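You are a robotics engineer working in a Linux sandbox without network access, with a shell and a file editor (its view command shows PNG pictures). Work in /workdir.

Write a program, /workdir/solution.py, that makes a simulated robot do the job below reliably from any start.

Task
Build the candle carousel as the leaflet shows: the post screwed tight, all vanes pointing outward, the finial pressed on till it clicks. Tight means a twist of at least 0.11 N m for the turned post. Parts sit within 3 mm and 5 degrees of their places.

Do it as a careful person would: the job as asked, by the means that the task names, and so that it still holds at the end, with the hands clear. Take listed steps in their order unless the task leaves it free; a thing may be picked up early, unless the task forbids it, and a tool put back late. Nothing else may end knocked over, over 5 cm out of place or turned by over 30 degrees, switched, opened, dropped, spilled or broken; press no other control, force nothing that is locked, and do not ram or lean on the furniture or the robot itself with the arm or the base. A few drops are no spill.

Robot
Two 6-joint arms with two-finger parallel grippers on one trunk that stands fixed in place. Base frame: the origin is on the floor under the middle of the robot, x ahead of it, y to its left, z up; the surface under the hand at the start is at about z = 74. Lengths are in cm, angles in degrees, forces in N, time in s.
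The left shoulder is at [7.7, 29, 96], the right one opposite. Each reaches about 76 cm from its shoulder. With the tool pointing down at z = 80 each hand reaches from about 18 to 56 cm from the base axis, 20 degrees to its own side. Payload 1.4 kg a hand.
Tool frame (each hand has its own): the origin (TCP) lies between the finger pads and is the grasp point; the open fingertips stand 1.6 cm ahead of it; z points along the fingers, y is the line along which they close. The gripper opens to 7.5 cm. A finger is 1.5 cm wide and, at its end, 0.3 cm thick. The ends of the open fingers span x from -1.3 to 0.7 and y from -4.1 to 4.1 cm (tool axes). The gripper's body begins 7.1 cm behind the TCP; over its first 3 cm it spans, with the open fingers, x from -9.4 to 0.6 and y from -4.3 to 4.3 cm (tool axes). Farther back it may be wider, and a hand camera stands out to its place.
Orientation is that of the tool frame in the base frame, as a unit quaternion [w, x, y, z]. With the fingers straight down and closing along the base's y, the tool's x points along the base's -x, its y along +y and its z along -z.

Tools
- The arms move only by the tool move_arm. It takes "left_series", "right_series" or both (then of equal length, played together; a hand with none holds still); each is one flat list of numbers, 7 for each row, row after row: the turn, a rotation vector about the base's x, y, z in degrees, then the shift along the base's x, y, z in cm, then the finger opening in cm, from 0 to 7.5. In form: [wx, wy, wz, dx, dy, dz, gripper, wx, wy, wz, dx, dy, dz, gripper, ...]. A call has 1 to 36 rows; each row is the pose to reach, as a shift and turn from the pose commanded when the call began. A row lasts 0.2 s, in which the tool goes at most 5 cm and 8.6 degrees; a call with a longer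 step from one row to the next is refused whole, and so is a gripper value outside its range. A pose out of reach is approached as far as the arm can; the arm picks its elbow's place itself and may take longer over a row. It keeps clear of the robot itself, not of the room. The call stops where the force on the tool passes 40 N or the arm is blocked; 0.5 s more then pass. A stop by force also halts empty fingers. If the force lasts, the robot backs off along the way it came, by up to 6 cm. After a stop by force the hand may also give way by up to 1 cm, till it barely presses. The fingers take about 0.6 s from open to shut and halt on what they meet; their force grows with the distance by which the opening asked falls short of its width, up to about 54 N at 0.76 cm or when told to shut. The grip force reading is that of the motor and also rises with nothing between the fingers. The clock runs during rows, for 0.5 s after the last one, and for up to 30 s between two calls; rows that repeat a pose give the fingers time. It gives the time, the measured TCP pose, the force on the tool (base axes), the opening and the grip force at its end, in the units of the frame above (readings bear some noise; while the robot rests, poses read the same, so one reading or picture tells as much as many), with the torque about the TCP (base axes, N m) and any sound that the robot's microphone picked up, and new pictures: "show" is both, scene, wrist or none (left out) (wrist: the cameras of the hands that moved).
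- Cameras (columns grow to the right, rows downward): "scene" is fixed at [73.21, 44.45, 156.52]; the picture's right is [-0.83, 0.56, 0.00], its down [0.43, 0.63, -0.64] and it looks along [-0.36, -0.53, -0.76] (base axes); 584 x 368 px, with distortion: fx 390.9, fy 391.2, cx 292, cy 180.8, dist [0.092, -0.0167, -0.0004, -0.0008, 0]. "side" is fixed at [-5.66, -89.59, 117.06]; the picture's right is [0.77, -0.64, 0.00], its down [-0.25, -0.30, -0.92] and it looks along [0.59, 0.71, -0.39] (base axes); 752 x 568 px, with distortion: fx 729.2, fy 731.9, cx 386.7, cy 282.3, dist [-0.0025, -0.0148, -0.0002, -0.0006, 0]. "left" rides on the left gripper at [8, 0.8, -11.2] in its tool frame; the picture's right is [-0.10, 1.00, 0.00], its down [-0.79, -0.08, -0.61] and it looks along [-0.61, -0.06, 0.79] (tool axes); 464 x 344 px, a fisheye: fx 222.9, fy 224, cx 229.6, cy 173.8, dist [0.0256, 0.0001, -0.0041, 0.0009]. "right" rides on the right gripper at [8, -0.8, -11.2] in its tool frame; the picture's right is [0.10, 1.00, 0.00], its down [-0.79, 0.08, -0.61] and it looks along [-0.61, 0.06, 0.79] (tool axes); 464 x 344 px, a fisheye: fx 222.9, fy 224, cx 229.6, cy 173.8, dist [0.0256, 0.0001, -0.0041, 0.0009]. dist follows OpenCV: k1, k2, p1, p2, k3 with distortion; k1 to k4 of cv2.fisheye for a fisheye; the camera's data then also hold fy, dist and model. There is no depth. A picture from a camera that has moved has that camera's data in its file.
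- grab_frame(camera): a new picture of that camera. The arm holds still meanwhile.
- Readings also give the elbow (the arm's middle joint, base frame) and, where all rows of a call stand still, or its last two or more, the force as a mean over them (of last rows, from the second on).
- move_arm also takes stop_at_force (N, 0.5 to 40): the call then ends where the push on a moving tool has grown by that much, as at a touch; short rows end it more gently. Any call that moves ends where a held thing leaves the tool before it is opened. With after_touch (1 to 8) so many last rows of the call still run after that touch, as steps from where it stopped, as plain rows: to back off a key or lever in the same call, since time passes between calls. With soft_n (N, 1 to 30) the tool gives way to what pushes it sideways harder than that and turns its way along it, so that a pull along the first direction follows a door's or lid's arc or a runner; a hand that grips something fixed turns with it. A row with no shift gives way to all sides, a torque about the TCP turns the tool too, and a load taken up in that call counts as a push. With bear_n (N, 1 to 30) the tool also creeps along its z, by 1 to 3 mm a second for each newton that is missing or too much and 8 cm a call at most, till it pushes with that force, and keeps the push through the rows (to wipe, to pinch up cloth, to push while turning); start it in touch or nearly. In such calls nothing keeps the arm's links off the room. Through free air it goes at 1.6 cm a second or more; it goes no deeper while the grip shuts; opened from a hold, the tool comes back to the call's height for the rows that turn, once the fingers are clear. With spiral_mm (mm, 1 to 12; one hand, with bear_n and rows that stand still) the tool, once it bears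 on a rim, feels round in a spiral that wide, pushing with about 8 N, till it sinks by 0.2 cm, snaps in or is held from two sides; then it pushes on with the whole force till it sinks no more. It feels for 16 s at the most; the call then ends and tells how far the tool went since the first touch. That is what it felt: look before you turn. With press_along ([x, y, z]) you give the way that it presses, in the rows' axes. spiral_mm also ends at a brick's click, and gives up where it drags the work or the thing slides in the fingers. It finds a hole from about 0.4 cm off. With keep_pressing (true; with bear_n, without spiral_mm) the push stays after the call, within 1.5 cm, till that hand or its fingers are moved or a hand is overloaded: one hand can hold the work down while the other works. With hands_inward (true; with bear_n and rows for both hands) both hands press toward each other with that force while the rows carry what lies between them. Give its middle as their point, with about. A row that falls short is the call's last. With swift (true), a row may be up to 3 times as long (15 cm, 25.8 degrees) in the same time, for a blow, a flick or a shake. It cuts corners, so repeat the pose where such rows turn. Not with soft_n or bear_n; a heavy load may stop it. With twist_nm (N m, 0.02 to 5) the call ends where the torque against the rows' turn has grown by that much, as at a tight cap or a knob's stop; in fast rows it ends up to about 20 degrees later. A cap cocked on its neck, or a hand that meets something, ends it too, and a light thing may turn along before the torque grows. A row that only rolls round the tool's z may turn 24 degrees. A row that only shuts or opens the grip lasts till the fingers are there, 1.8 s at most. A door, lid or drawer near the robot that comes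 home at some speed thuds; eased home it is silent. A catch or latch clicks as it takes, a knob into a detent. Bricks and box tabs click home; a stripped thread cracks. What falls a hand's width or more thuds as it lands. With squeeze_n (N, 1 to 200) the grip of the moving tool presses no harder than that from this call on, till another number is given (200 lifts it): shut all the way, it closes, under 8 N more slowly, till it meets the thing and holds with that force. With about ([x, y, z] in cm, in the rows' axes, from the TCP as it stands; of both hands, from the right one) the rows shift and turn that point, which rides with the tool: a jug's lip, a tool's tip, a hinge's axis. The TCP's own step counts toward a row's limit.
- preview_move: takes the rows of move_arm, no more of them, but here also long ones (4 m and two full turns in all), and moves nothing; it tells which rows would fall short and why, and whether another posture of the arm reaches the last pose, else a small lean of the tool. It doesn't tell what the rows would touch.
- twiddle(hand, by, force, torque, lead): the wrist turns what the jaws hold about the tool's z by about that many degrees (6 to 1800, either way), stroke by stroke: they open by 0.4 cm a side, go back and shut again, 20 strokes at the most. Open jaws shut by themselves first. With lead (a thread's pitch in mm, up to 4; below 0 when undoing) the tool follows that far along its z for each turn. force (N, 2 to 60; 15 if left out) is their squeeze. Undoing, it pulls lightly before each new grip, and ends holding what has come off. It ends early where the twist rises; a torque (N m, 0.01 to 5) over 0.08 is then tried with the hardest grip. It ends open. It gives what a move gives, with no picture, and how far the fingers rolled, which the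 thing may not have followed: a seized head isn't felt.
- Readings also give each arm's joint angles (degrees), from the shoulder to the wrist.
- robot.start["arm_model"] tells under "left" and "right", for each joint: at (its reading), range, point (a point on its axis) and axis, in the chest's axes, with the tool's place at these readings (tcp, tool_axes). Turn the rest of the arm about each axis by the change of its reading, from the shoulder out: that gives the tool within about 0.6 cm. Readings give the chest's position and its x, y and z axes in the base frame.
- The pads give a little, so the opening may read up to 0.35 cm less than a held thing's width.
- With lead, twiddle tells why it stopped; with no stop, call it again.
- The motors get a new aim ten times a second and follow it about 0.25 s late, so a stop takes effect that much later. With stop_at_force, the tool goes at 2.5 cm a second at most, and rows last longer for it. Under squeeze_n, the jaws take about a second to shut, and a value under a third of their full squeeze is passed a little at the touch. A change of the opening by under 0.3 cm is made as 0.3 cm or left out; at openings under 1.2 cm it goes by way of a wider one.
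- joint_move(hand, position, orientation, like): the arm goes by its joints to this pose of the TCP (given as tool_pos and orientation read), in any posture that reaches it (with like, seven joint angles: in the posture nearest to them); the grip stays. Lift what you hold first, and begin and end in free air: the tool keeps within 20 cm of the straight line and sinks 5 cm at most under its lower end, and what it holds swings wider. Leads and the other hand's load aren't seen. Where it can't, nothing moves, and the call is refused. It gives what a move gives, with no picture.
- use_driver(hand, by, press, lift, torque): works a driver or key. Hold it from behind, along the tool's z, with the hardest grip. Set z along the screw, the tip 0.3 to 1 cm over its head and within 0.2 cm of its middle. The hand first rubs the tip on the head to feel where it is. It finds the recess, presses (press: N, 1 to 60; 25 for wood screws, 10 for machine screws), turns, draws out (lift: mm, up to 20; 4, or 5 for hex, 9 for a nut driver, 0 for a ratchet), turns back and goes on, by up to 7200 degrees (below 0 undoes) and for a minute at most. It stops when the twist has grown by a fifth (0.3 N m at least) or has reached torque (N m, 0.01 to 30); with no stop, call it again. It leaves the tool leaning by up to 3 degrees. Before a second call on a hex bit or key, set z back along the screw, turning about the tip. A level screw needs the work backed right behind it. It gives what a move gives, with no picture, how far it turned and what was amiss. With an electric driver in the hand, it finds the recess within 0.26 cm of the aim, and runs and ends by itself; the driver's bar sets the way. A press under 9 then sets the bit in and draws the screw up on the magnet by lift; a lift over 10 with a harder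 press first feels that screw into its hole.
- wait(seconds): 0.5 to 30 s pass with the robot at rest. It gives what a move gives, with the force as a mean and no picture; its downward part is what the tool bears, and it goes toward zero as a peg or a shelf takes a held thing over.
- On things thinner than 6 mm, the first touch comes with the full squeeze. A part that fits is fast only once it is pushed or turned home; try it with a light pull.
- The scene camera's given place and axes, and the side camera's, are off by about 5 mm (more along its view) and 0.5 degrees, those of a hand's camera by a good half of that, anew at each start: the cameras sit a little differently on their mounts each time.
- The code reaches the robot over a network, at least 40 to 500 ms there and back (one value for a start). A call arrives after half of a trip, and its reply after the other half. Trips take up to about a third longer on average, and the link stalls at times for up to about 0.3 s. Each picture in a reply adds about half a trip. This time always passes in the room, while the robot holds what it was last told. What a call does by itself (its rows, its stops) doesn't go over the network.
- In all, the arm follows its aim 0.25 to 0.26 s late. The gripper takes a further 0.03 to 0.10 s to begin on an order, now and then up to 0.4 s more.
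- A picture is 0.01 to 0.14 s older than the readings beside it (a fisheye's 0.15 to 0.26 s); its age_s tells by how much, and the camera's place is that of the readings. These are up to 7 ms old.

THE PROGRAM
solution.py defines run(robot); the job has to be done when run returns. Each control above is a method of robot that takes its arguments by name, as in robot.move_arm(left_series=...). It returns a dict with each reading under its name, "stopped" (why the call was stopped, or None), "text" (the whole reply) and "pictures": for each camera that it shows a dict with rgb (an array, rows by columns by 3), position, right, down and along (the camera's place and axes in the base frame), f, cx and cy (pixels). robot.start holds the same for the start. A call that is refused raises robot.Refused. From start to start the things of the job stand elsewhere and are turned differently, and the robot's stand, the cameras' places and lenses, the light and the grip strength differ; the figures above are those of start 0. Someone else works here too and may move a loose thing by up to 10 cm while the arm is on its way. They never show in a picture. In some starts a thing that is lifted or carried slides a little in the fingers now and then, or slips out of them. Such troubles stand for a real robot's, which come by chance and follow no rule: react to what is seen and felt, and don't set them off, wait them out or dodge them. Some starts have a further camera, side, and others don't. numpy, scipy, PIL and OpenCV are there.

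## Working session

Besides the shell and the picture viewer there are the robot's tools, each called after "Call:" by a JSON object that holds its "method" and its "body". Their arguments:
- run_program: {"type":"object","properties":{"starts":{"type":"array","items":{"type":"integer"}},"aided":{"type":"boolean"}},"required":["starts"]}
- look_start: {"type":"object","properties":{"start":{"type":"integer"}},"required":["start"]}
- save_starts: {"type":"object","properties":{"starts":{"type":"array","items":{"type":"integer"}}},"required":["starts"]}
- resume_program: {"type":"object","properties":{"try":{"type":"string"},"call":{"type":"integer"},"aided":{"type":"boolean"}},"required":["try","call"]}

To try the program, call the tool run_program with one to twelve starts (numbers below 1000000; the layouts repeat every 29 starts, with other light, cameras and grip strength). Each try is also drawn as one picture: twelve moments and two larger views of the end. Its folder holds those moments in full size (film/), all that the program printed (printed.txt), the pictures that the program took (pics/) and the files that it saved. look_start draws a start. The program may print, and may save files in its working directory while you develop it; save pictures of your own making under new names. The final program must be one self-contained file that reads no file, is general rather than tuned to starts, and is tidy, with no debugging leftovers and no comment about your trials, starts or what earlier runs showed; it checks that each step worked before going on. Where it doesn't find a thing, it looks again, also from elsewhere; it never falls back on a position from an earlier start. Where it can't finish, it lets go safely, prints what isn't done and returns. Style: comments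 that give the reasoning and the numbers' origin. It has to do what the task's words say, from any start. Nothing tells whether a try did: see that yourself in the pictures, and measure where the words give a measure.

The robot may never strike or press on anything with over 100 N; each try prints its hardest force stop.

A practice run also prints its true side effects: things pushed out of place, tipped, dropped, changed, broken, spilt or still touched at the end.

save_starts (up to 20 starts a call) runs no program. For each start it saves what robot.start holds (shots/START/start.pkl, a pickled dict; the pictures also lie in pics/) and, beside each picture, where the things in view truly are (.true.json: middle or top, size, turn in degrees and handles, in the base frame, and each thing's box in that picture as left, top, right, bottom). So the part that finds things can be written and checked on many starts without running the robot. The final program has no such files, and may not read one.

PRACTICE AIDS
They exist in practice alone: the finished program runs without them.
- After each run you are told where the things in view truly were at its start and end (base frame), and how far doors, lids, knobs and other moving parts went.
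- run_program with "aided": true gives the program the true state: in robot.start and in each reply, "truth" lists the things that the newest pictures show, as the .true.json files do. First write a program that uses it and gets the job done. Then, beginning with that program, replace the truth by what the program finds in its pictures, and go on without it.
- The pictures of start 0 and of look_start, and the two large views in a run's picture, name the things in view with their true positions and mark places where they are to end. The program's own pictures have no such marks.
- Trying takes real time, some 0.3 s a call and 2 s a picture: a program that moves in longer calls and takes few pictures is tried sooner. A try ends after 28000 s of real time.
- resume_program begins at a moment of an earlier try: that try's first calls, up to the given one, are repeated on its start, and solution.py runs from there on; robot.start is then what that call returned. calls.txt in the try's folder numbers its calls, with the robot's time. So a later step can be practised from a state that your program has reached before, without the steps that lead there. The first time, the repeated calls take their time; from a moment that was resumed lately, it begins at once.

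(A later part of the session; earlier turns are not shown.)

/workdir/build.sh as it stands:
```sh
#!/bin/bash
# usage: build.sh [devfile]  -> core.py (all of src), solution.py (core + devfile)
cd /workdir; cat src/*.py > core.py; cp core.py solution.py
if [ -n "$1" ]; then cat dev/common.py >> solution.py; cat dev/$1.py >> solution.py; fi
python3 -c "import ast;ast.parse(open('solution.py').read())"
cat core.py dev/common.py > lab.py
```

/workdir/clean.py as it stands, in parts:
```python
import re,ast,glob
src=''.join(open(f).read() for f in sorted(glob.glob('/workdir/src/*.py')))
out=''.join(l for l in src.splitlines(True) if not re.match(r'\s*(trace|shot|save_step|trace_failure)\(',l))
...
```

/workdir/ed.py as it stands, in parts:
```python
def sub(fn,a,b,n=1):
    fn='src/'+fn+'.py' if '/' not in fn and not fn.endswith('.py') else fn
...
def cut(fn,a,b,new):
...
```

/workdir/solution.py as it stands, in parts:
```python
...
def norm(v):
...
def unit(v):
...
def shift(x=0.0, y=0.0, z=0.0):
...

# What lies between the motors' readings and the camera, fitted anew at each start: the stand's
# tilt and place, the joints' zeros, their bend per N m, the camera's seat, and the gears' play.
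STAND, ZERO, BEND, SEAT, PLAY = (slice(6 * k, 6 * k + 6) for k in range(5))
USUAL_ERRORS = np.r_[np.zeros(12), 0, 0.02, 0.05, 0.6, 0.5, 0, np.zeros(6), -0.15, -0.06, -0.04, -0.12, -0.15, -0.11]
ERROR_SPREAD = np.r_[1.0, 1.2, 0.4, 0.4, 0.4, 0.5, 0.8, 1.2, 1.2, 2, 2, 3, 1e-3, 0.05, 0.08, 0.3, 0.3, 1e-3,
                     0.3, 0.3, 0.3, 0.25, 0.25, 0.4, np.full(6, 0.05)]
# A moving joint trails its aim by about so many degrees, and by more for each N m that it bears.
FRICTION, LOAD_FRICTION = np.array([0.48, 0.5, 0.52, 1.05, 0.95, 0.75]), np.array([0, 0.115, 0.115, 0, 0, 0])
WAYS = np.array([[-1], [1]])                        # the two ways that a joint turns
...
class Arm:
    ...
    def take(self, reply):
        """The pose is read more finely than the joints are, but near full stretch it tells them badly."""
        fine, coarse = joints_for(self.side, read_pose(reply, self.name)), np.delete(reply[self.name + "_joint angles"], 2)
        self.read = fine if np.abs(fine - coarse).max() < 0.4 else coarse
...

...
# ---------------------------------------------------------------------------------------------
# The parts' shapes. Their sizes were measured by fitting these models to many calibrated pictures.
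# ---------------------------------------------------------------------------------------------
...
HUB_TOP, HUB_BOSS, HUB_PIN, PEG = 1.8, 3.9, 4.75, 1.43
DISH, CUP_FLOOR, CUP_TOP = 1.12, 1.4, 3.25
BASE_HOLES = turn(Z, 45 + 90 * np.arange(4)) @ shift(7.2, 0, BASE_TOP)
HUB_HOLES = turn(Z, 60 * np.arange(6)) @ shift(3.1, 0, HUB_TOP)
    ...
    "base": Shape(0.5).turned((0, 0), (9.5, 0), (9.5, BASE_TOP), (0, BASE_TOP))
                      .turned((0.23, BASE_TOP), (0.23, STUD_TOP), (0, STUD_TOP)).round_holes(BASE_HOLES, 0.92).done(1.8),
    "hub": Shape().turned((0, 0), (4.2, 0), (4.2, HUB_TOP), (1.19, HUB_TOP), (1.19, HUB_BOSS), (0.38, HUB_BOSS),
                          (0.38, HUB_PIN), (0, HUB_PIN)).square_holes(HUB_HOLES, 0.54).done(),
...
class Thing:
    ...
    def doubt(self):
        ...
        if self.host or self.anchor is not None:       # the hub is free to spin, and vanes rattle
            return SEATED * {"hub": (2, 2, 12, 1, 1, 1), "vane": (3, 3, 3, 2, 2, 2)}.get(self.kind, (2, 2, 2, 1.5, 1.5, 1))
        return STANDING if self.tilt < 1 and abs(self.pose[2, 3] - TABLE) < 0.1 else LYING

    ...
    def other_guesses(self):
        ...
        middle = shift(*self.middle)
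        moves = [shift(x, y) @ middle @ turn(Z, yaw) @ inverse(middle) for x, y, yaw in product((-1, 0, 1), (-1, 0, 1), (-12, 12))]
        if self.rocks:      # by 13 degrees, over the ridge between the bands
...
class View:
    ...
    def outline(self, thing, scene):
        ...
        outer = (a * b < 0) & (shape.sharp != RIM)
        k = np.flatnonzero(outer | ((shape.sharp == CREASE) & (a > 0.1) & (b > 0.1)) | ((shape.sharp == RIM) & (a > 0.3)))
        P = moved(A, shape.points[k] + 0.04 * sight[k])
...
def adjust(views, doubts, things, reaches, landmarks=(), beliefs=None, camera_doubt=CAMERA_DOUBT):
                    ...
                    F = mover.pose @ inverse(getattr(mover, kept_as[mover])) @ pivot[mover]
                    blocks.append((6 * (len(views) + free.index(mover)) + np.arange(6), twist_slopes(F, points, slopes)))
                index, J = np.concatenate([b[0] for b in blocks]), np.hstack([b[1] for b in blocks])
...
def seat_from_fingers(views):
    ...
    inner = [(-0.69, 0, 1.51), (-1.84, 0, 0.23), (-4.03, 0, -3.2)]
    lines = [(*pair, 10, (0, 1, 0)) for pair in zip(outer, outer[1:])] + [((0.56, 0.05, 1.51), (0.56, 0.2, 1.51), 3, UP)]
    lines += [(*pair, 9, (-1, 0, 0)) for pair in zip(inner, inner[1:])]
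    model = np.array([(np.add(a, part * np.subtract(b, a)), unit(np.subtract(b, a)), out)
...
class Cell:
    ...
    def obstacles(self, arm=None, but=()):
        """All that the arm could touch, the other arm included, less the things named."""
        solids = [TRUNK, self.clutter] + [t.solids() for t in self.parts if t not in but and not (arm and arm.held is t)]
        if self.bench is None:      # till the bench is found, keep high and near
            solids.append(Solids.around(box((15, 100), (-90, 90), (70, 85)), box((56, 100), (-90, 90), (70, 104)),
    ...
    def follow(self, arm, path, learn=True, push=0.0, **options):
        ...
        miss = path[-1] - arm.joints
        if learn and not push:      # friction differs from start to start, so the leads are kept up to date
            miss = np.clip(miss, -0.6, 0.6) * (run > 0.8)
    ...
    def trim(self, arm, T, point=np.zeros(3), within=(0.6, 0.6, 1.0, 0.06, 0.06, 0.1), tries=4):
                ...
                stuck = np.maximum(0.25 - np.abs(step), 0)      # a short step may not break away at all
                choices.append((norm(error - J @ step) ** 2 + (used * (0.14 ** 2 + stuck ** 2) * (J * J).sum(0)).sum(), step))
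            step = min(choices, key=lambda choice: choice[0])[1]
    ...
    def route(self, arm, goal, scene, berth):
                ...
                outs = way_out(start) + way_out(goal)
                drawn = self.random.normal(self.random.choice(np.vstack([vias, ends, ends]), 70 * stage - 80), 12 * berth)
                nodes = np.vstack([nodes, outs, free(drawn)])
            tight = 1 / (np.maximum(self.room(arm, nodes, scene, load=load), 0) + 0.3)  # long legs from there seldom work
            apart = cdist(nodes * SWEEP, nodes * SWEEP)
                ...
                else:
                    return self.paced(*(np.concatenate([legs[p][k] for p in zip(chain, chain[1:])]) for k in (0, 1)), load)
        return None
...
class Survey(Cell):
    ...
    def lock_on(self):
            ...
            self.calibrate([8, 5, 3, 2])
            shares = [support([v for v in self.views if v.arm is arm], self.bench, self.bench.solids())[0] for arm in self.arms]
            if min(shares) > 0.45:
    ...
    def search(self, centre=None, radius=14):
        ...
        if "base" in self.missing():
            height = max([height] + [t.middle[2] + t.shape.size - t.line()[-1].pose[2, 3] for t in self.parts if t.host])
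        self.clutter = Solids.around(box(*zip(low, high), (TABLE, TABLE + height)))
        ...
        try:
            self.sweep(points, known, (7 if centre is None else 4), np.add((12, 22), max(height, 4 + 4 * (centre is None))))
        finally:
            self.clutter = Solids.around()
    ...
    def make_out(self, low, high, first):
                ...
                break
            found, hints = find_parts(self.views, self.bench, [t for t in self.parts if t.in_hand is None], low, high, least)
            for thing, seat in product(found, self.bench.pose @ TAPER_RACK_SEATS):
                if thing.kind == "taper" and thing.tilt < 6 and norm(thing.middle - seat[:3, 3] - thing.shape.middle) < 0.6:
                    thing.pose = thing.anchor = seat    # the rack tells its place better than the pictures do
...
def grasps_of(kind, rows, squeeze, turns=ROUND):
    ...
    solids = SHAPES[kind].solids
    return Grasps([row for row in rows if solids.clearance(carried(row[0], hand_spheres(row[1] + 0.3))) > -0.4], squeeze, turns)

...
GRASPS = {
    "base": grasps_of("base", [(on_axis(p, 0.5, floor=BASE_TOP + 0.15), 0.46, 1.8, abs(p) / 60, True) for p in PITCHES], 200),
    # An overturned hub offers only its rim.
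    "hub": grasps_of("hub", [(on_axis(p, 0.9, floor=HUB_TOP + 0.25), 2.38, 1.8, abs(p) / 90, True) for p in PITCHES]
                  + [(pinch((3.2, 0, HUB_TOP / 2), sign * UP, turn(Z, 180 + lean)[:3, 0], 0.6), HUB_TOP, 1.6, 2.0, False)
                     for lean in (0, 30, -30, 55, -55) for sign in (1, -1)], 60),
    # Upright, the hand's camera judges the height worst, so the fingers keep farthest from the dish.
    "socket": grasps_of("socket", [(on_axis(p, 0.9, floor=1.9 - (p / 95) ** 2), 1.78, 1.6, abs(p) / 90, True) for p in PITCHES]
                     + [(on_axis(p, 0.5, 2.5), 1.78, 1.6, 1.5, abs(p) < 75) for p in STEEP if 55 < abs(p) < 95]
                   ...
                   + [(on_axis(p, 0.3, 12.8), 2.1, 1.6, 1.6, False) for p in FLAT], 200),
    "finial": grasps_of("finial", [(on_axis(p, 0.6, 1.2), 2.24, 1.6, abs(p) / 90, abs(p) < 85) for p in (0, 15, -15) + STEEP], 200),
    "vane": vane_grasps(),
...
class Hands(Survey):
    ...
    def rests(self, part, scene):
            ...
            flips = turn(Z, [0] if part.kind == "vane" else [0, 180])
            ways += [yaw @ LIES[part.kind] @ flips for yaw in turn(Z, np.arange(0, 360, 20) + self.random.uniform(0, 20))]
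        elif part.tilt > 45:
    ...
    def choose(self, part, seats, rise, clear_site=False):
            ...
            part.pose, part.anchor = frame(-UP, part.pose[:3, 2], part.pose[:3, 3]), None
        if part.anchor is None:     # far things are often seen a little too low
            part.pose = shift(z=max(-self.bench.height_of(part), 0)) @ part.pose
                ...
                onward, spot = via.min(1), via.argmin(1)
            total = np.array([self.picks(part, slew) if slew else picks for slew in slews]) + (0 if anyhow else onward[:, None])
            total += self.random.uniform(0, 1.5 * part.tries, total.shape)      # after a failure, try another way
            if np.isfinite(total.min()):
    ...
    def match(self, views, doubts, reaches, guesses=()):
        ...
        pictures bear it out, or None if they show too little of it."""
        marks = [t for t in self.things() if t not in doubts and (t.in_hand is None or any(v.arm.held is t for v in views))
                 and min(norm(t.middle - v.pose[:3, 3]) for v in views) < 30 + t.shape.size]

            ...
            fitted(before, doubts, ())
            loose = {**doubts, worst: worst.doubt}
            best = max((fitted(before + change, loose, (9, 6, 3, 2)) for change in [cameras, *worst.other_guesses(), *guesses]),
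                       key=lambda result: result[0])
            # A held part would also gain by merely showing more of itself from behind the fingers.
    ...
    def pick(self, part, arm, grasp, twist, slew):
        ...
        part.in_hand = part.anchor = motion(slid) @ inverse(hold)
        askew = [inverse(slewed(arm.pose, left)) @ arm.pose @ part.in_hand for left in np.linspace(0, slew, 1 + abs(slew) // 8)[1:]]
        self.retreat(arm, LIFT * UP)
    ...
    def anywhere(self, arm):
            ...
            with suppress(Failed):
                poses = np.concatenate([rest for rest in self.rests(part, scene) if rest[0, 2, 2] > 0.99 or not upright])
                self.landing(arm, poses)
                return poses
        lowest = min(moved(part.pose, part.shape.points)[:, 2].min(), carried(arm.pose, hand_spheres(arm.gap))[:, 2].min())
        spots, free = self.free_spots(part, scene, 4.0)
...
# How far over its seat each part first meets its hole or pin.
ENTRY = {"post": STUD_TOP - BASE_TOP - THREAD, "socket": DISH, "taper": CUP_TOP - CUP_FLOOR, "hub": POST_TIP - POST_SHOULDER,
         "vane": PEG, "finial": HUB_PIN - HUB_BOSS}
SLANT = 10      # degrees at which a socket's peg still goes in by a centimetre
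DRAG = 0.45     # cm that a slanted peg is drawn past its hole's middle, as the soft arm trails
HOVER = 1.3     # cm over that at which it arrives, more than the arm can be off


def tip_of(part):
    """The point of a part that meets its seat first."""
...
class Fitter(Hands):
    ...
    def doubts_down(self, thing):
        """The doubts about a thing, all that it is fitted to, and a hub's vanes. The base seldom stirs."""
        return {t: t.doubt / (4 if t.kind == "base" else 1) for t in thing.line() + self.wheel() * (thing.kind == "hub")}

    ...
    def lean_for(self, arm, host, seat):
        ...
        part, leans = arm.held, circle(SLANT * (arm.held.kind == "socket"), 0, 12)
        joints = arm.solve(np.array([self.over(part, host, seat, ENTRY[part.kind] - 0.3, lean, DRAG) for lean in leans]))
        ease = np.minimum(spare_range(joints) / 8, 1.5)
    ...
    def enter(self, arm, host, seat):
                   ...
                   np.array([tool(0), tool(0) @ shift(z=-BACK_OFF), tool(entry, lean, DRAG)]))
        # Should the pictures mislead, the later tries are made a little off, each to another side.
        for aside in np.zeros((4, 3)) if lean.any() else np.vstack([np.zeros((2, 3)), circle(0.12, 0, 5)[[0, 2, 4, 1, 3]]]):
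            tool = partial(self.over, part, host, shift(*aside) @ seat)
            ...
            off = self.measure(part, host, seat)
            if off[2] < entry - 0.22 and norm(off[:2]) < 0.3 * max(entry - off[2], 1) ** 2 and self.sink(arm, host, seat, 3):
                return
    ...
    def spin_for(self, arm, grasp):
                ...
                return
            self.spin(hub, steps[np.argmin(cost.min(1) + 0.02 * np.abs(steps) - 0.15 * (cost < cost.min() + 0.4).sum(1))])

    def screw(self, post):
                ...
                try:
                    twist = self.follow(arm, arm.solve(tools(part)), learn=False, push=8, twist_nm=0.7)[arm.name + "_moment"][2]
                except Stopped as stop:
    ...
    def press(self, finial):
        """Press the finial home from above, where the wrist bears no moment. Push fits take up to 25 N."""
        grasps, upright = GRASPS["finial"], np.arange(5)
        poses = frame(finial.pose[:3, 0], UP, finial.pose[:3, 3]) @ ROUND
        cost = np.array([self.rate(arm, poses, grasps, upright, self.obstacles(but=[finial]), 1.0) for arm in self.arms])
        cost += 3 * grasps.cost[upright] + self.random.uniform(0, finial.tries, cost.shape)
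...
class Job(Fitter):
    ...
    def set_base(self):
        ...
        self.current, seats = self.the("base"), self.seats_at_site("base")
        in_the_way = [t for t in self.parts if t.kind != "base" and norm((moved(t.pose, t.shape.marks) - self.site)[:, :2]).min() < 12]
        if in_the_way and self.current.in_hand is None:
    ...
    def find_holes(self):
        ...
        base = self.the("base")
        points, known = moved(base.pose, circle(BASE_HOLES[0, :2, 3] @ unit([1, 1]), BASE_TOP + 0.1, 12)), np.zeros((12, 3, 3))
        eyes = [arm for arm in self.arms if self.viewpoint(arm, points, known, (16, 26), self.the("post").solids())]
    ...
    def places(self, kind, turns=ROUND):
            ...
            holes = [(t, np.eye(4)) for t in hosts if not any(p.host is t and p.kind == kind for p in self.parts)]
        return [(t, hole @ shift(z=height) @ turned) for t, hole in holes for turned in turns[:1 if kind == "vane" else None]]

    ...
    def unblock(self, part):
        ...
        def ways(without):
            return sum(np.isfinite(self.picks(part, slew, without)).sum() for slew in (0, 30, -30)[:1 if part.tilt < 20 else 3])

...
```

```bash
cd /workdir && cat > /tmp/e.py <<'EOF'
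import sys; sys.path.insert(0,'/workdir')
from ed import *
def wrap(fn,before,after,indent):
    sub(fn,before+' '+after,before+'\n'+' '*indent+after)
sub('30_arm','''        fine, coarse = joints_for(self.side, read_pose(reply, self.name)), np.delete(reply[self.name + "_joint angles"], 2)''',
'''        fine = joints_for(self.side, read_pose(reply, self.name))
        coarse = np.delete(reply[self.name + "_joint angles"], 2)''')
sub('30_arm','fitted anew at each start:','fitted anew for each job:')
sub('30_arm','''USUAL_ERRORS =''','''# The fit begins from these means and spreads, in degrees and cm; the task gives 2 to 6 degrees in all.
USUAL_ERRORS =''')
sub('30_arm','''# A moving joint trails its aim by about so many degrees, and by more for each N m that it bears.''',
'''# A moving joint trails its aim by about so many degrees, and by more for each N m that it bears.
# These and the stiffnesses are the motors' own, taken from their readings against their aims.''')
sub('40_shapes','''(0, STUD_TOP)).round_holes(BASE_HOLES''','''(0, STUD_TOP))
                      .round_holes(BASE_HOLES''')
sub('40_shapes','''            return SEATED * {"hub": (2, 2, 12, 1, 1, 1), "vane": (3, 3, 3, 2, 2, 2)}.get(self.kind, (2, 2, 2, 1.5, 1.5, 1))''',
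'''            play = {"hub": (2, 2, 12, 1, 1, 1), "vane": (3, 3, 3, 2, 2, 2)}
            return SEATED * play.get(self.kind, (2, 2, 2, 1.5, 1.5, 1))''')
wrap('40_shapes','turn(Z, yaw) @ inverse(middle)','for x, y, yaw in product',17)
wrap('50_vision','(a > 0.1) & (b > 0.1))','| ((shape.sharp == RIM)',27)
sub('50_vision','''                    blocks.append((6 * (len(views) + free.index(mover)) + np.arange(6), twist_slopes(F, points, slopes)))''',
'''                    at = 6 * (len(views) + free.index(mover))
                    blocks.append((at + np.arange(6), twist_slopes(F, points, slopes)))''')
sub('50_vision','''outer[1:])] + [((0.56''','''outer[1:])]
    lines += [((0.56''')
sub('60_cell','''        solids = [TRUNK, self.clutter] + [t.solids() for t in self.parts if t not in but and not (arm and arm.held is t)]''',
'''        solids = [TRUNK, self.clutter]
        solids += [t.solids() for t in self.parts if t not in but and not (arm and arm.held is t)]''')
sub('60_cell','''                choices.append((norm(error - J @ step) ** 2 + (used * (0.14 ** 2 + stuck ** 2) * (J * J).sum(0)).sum(), step))''',
'''                scatter = (used * (0.14 ** 2 + stuck ** 2) * (J * J).sum(0)).sum()
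                choices.append((norm(error - J @ step) ** 2 + scatter, step))''')
sub('60_cell','''                drawn = self.random.normal(self.random.choice(np.vstack([vias, ends, ends]), 70 * stage - 80), 12 * berth)
                nodes = np.vstack([nodes, outs, free(drawn)])''','''                drawn = self.random.choice(np.vstack([vias, ends, ends]), 70 * stage - 80)
                nodes = np.vstack([nodes, outs, free(self.random.normal(drawn, 12 * berth))])''')
sub('60_cell','''            tight = 1 / (np.maximum(self.room(arm, nodes, scene, load=load), 0) + 0.3)  # long legs from there seldom work''',
'''            # A long leg from a tight place is unlikely to be free.
            tight = 1 / (np.maximum(self.room(arm, nodes, scene, load=load), 0) + 0.3)''')
sub('60_cell','''                    return self.paced(*(np.concatenate([legs[p][k] for p in zip(chain, chain[1:])]) for k in (0, 1)), load)''',
'''                    joints, room = zip(*(legs[pair] for pair in zip(chain, chain[1:])))
                    return self.paced(np.concatenate(joints), np.concatenate(room), load)''')
sub('60_cell','# friction differs from start to start, so the leads are kept up to date','# friction is known only roughly, so the leads are kept up to date')
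wrap('70_survey','self.bench, self.bench.solids())[0]','for arm in self.arms]',22)
sub('70_survey','''            height = max([height] + [t.middle[2] + t.shape.size - t.line()[-1].pose[2, 3] for t in self.parts if t.host])''',
'''            tops = [t.middle[2] + t.shape.size - t.line()[-1].pose[2, 3] for t in self.parts if t.host]
            height = max([height] + tops)''')
sub('70_survey','''        try:
            self.sweep(points, known, (7 if centre is None else 4), np.add((12, 22), max(height, 4 + 4 * (centre is None))))''',
'''        count, least_height = (7, 8) if centre is None else (4, 4)
        try:
            self.sweep(points, known, count, np.add((12, 22), max(height, least_height)))''')
sub('70_survey','''            found, hints = find_parts(self.views, self.bench, [t for t in self.parts if t.in_hand is None], low, high, least)''',
'''            known = [t for t in self.parts if t.in_hand is None]
            found, hints = find_parts(self.views, self.bench, known, low, high, least)''')
sub('70_survey','''                if thing.kind == "taper" and thing.tilt < 6 and norm(thing.middle - seat[:3, 3] - thing.shape.middle) < 0.6:''',
'''                off = norm(thing.middle - seat[:3, 3] - thing.shape.middle)
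                if thing.kind == "taper" and thing.tilt < 6 and off < 0.6:''')
sub('75_grasps','''    return Grasps([row for row in rows if solids.clearance(carried(row[0], hand_spheres(row[1] + 0.3))) > -0.4], squeeze, turns)''',
'''    rows = [row for row in rows if solids.clearance(carried(row[0], hand_spheres(row[1] + 0.3))) > -0.4]
    return Grasps(rows, squeeze, turns)''')
wrap('75_grasps','0.46, 1.8, abs(p) / 60, True)','for p in PITCHES]',31)
sub('75_grasps','''HUB_TOP, 1.6, 2.0, False)
                     for lean''','''HUB_TOP, 1.6, 2.0, False)
                     for lean''')
sub('75_grasps','''0.6), HUB_TOP, 1.6, 2.0, False)
                     for lean''','''0.6),
                      HUB_TOP, 1.6, 2.0, False) for lean''')
wrap('75_grasps','** 2), 1.78, 1.6, abs(p) / 90, True)','for p in PITCHES]',35)
wrap('75_grasps','abs(p) < 85)','for p in (0, 15, -15) + STEEP]',35)
sub('80_hands','''            ways += [yaw @ LIES[part.kind] @ flips for yaw in turn(Z, np.arange(0, 360, 20) + self.random.uniform(0, 20))]''',
'''            yaws = turn(Z, np.arange(0, 360, 20) + self.random.uniform(0, 20))
            ways += [yaw @ LIES[part.kind] @ flips for yaw in yaws]''')
sub('80_hands','''for slew in slews]) + (0 if anyhow else onward[:, None])''','''for slew in slews])
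            total += 0 if anyhow else onward[:, None]''')
sub('80_hands','''        marks = [t for t in self.things() if t not in doubts and (t.in_hand is None or any(v.arm.held is t for v in views))
                 and min(''','''        marks = [t for t in self.things() if t not in doubts and (t.in_hand is None or t in [v.arm.held for v in views])
                 and min(''')
sub('80_hands','''            loose = {**doubts, worst: worst.doubt}
            best = max((fitted(before + change, loose, (9, 6, 3, 2)) for change in [cameras, *worst.other_guesses(), *guesses]),
                       key=lambda result: result[0])''','''            loose, changes = {**doubts, worst: worst.doubt}, [cameras, *worst.other_guesses(), *guesses]
            best = max((fitted(before + change, loose, (9, 6, 3, 2)) for change in changes), key=lambda fit: fit[0])''')
wrap('80_hands','@ arm.pose @ part.in_hand','for left in np.linspace',17)
sub('80_hands','''np.concatenate([rest for rest in self.rests(part, scene) if rest[0, 2, 2] > 0.99 or not upright])''','''np.concatenate([T for T in self.rests(part, scene) if T[0, 2, 2] > 0.99 or not upright])''')
sub('80_hands','''        lowest = min(moved(part.pose, part.shape.points)[:, 2].min(), carried(arm.pose, hand_spheres(arm.gap))[:, 2].min())''',
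'''        lowest = min(*moved(part.pose, part.shape.points)[:, 2], *carried(arm.pose, hand_spheres(arm.gap))[:, 2])''')
sub('80_hands','# far things are often seen a little too low',"# nothing lies in the bench top, whatever a far look said")
sub('85_fit','''CUP_FLOOR, "hub": POST_TIP - POST_SHOULDER,
         "vane"''','''CUP_FLOOR,
         "hub": POST_TIP - POST_SHOULDER, "vane"''')
sub('85_fit','''        return {t: t.doubt / (4 if t.kind == "base" else 1) for t in thing.line() + self.wheel() * (thing.kind == "hub")}''',
'''        things = thing.line() + self.wheel() * (thing.kind == "hub")
        return {t: t.doubt / (4 if t.kind == "base" else 1) for t in things}''')
sub('85_fit','The base seldom stirs.','The mat holds the base well.')
sub('85_fit','''        joints = arm.solve(np.array([self.over(part, host, seat, ENTRY[part.kind] - 0.3, lean, DRAG) for lean in leans]))''',
'''        tools = [self.over(part, host, seat, ENTRY[part.kind] - 0.3, lean, DRAG) for lean in leans]
        joints = arm.solve(np.array(tools))''')
sub('85_fit','''        # Should the pictures mislead, the later tries are made a little off, each to another side.
        for aside in np.zeros((4, 3)) if lean.any() else np.vstack([np.zeros((2, 3)), circle(0.12, 0, 5)[[0, 2, 4, 1, 3]]]):''',
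'''        for aside in np.zeros((4, 3)) if lean.any() else ASIDE:''')
sub('85_fit','''than the arm can be off
''','''than the arm can be off
# Should the pictures mislead, the later tries go a little to each side, by just over a peg's play.
ASIDE = np.vstack([np.zeros((2, 3)), circle(0.12, 0, 5)[[0, 2, 4, 1, 3]]])
''')
sub('85_fit','''            if off[2] < entry - 0.22 and norm(off[:2]) < 0.3 * max(entry - off[2], 1) ** 2 and self.sink(arm, host, seat, 3):''',
'''            depth = entry - off[2]
            if depth > 0.22 and norm(off[:2]) < 0.3 * max(depth, 1) ** 2 and self.sink(arm, host, seat, 3):''')
sub('87_turn','''            self.spin(hub, steps[np.argmin(cost.min(1) + 0.02 * np.abs(steps) - 0.15 * (cost < cost.min() + 0.4).sum(1))])''',
'''            good_holes = (cost < cost.min() + 0.4).sum(1)
            self.spin(hub, steps[np.argmin(cost.min(1) + 0.02 * np.abs(steps) - 0.15 * good_holes)])''')
sub('87_turn','''                    twist = self.follow(arm, arm.solve(tools(part)), learn=False, push=8, twist_nm=0.7)[arm.name + "_moment"][2]''',
'''                    reply = self.follow(arm, arm.solve(tools(part)), learn=False, push=8, twist_nm=0.7)
                    twist = reply[arm.name + "_moment"][2]''')
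sub('87_turn','''        grasps, upright = GRASPS["finial"], np.arange(5)''','''        grasps, upright, scene = GRASPS["finial"], np.arange(5), self.obstacles(but=[finial])''')
sub('87_turn','''upright, self.obstacles(but=[finial]), 1.0)''','''upright, scene, 1.0)''')
wrap('90_job','[t for t in self.parts if t.kind != "base"','and norm((moved(t.pose, t.shape.marks) - self.site)[:, :2]).min() < 12]',22)
sub('90_job','''        points, known = moved(base.pose, circle(BASE_HOLES[0, :2, 3] @ unit([1, 1]), BASE_TOP + 0.1, 12)), np.zeros((12, 3, 3))''',
'''        points, known = moved(base.pose, circle(norm(BASE_HOLES[0, :2, 3]), BASE_TOP + 0.1, 12)), np.zeros((12, 3, 3))''')
sub('90_job','''        return [(t, hole @ shift(z=height) @ turned) for t, hole in holes for turned in turns[:1 if kind == "vane" else None]]''',
'''        turns = turns[:1] if kind == "vane" else turns
        return [(t, hole @ shift(z=height) @ turned) for t, hole in holes for turned in turns]''')
sub('90_job','''            return sum(np.isfinite(self.picks(part, slew, without)).sum() for slew in (0, 30, -30)[:1 if part.tilt < 20 else 3])''',
'''            slews = (0,) if part.tilt < 20 else (0, 30, -30)
            return sum(np.isfinite(self.picks(part, slew, without)).sum() for slew in slews)''')
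sub('40_shapes',"# The parts' shapes. Their sizes were measured by fitting these models to many calibrated pictures.","# The parts' shapes. The sizes are those with which the models' edges fit calibrated pictures.")
EOF
python3 /tmp/e.py && python3 clean.py && grep -n -E '^.{121,}$' solution.py | cut -c1-60; ./build.sh full; export OMP_NUM_THREADS=1; python3 t99.py | grep route; python3 t61.py 5 | cut -c1-250
```

```text
unused ['_']
undefined []
2818 lines; over 120: 0 over 130: []
  route None
  route None
  route 22
  route 22
5 [41. -7.] 27 socL~ basR posLLR socL socR socL socL tapL tapL tapL tapL hubL vanR vanR vanRR vanRRR vanRR vanRR finRR
```

```bash
cd /workdir && ls && cat build.sh && cat clean.py | head -80 && wc -l src/*.py solution.py
```

```text
__pycache__
ba.py
ba0.pkl
ba1.pkl
ba2.pkl
build.sh
clean.py
core.py
ctx.py
dev
ed.py
gaps.py
k0.py
kin.py
lab.py
m
mdl.py
mont.py
mot.py
near.py
pics
plan_view.py
plot.py
replay.py
runs
sh.py
shapefit.py
shots
shp.py
solution.py
src
start0
t1.py
t10.py
t100.py
t101.py
t102.py
t103.py
t104.py
t105.py
t11.py
t12.py
t13.py
t14.py
t2.py
t20.py
t21.py
t22.py
t23.py
t24.py
t25.py
t26.py
t27.py
t28.py
t3.py
t4.py
t40.py
t41.py
t42.py
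t43.py
t44.py
t45.py
t5.py
t50.py
t51.py
t52.py
t53.py
t54.py
t55.py
t56.py
t57.py
t58.py
t59.py
t6.py
t60.py
t61.py
t62.py
t63.py
t64.py
t65.py
t66.py
t67.py
t68.py
t69.py
t7.py
t70.py
t71.py
t72.py
t8.py
t80.py
t9.py
t90.py
t91.py
t92.py
t93.py
t94.py
t95.py
t96.py
t97.py
t98.py
t99.py
tlog.py
truth.py
tt.py
v
vis0.py
watchpt.py
#!/bin/bash
# usage: build.sh [devfile]  -> core.py (all of src), solution.py (core + devfile)
cd /workdir; cat src/*.py > core.py; cp core.py solution.py
if [ -n "$1" ]; then cat dev/common.py >> solution.py; cat dev/$1.py >> solution.py; fi
python3 -c "import ast;ast.parse(open('solution.py').read())"
cat core.py dev/common.py > lab.py
import re,ast,glob
src=''.join(open(f).read() for f in sorted(glob.glob('/workdir/src/*.py')))
out=''.join(l for l in src.splitlines(True) if not re.match(r'\s*(trace|shot|save_step|trace_failure)\(',l))
tree=ast.parse(out); open('/workdir/solution.py','w').write(out)
names=[n for n in ast.walk(tree)]
used={n.id for n in names if isinstance(n,ast.Name) and isinstance(n.ctx,ast.Load)}|{n.attr for n in names if isinstance(n,ast.Attribute) and isinstance(n.ctx,ast.Load)}
defined={n.name for n in names if isinstance(n,(ast.FunctionDef,ast.ClassDef))}|{n.id for n in names if isinstance(n,ast.Name) and isinstance(n.ctx,ast.Store)}|{n.attr for n in names if isinstance(n,ast.Attribute) and isinstance(n.ctx,ast.Store)}|{a.asname or a.name for n in names if isinstance(n,(ast.Import,ast.ImportFrom)) for a in n.names}
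print('unused',sorted(defined-used))
import builtins
args={a.arg for n in names if isinstance(n,ast.arguments) for a in n.args+n.kwonlyargs+[x for x in (n.vararg,n.kwarg) if x]}|{n.name for n in names if isinstance(n,ast.ExceptHandler)}
print('undefined',sorted({n.id for n in names if isinstance(n,ast.Name)}-defined-args-set(dir(builtins))))
for f in (n for n in names if isinstance(n,ast.FunctionDef)):
    st={n.id for n in ast.walk(f) if isinstance(n,ast.Name) and isinstance(n.ctx,ast.Store)}|{a.arg for a in f.args.args}; ld={n.id for n in ast.walk(f) if isinstance(n,ast.Name) and isinstance(n.ctx,ast.Load)}
    if st-ld-{'_','self'}: print('local unused',f.name,st-ld-{'_','self'})
L=out.splitlines(); print(len(L),'lines; over 120:',sum(len(l)>120 for l in L),'over 130:',[(i+1,len(l)) for i,l in enumerate(L) if len(l)>130])
    10 src/00_header.py
   201 src/10_geometry.py
   128 src/20_kinematics.py
   135 src/30_arm.py
   223 src/40_shapes.py
   288 src/50_vision.py
   262 src/55_search.py
   304 src/60_cell.py
   182 src/70_survey.py
   139 src/75_grasps.py
   389 src/80_hands.py
   141 src/85_fit.py
   122 src/87_turn.py
   320 src/90_job.py
  2971 solution.py
  5815 total
```

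```bash
cd /workdir && ./build.sh full && rm -rf v/src042 && cp -r src v/src042 && cat dev/full.py
```

```text
def run(robot):
    robot = Tap(robot); trace.robot = robot
    finish(Job(robot))
```

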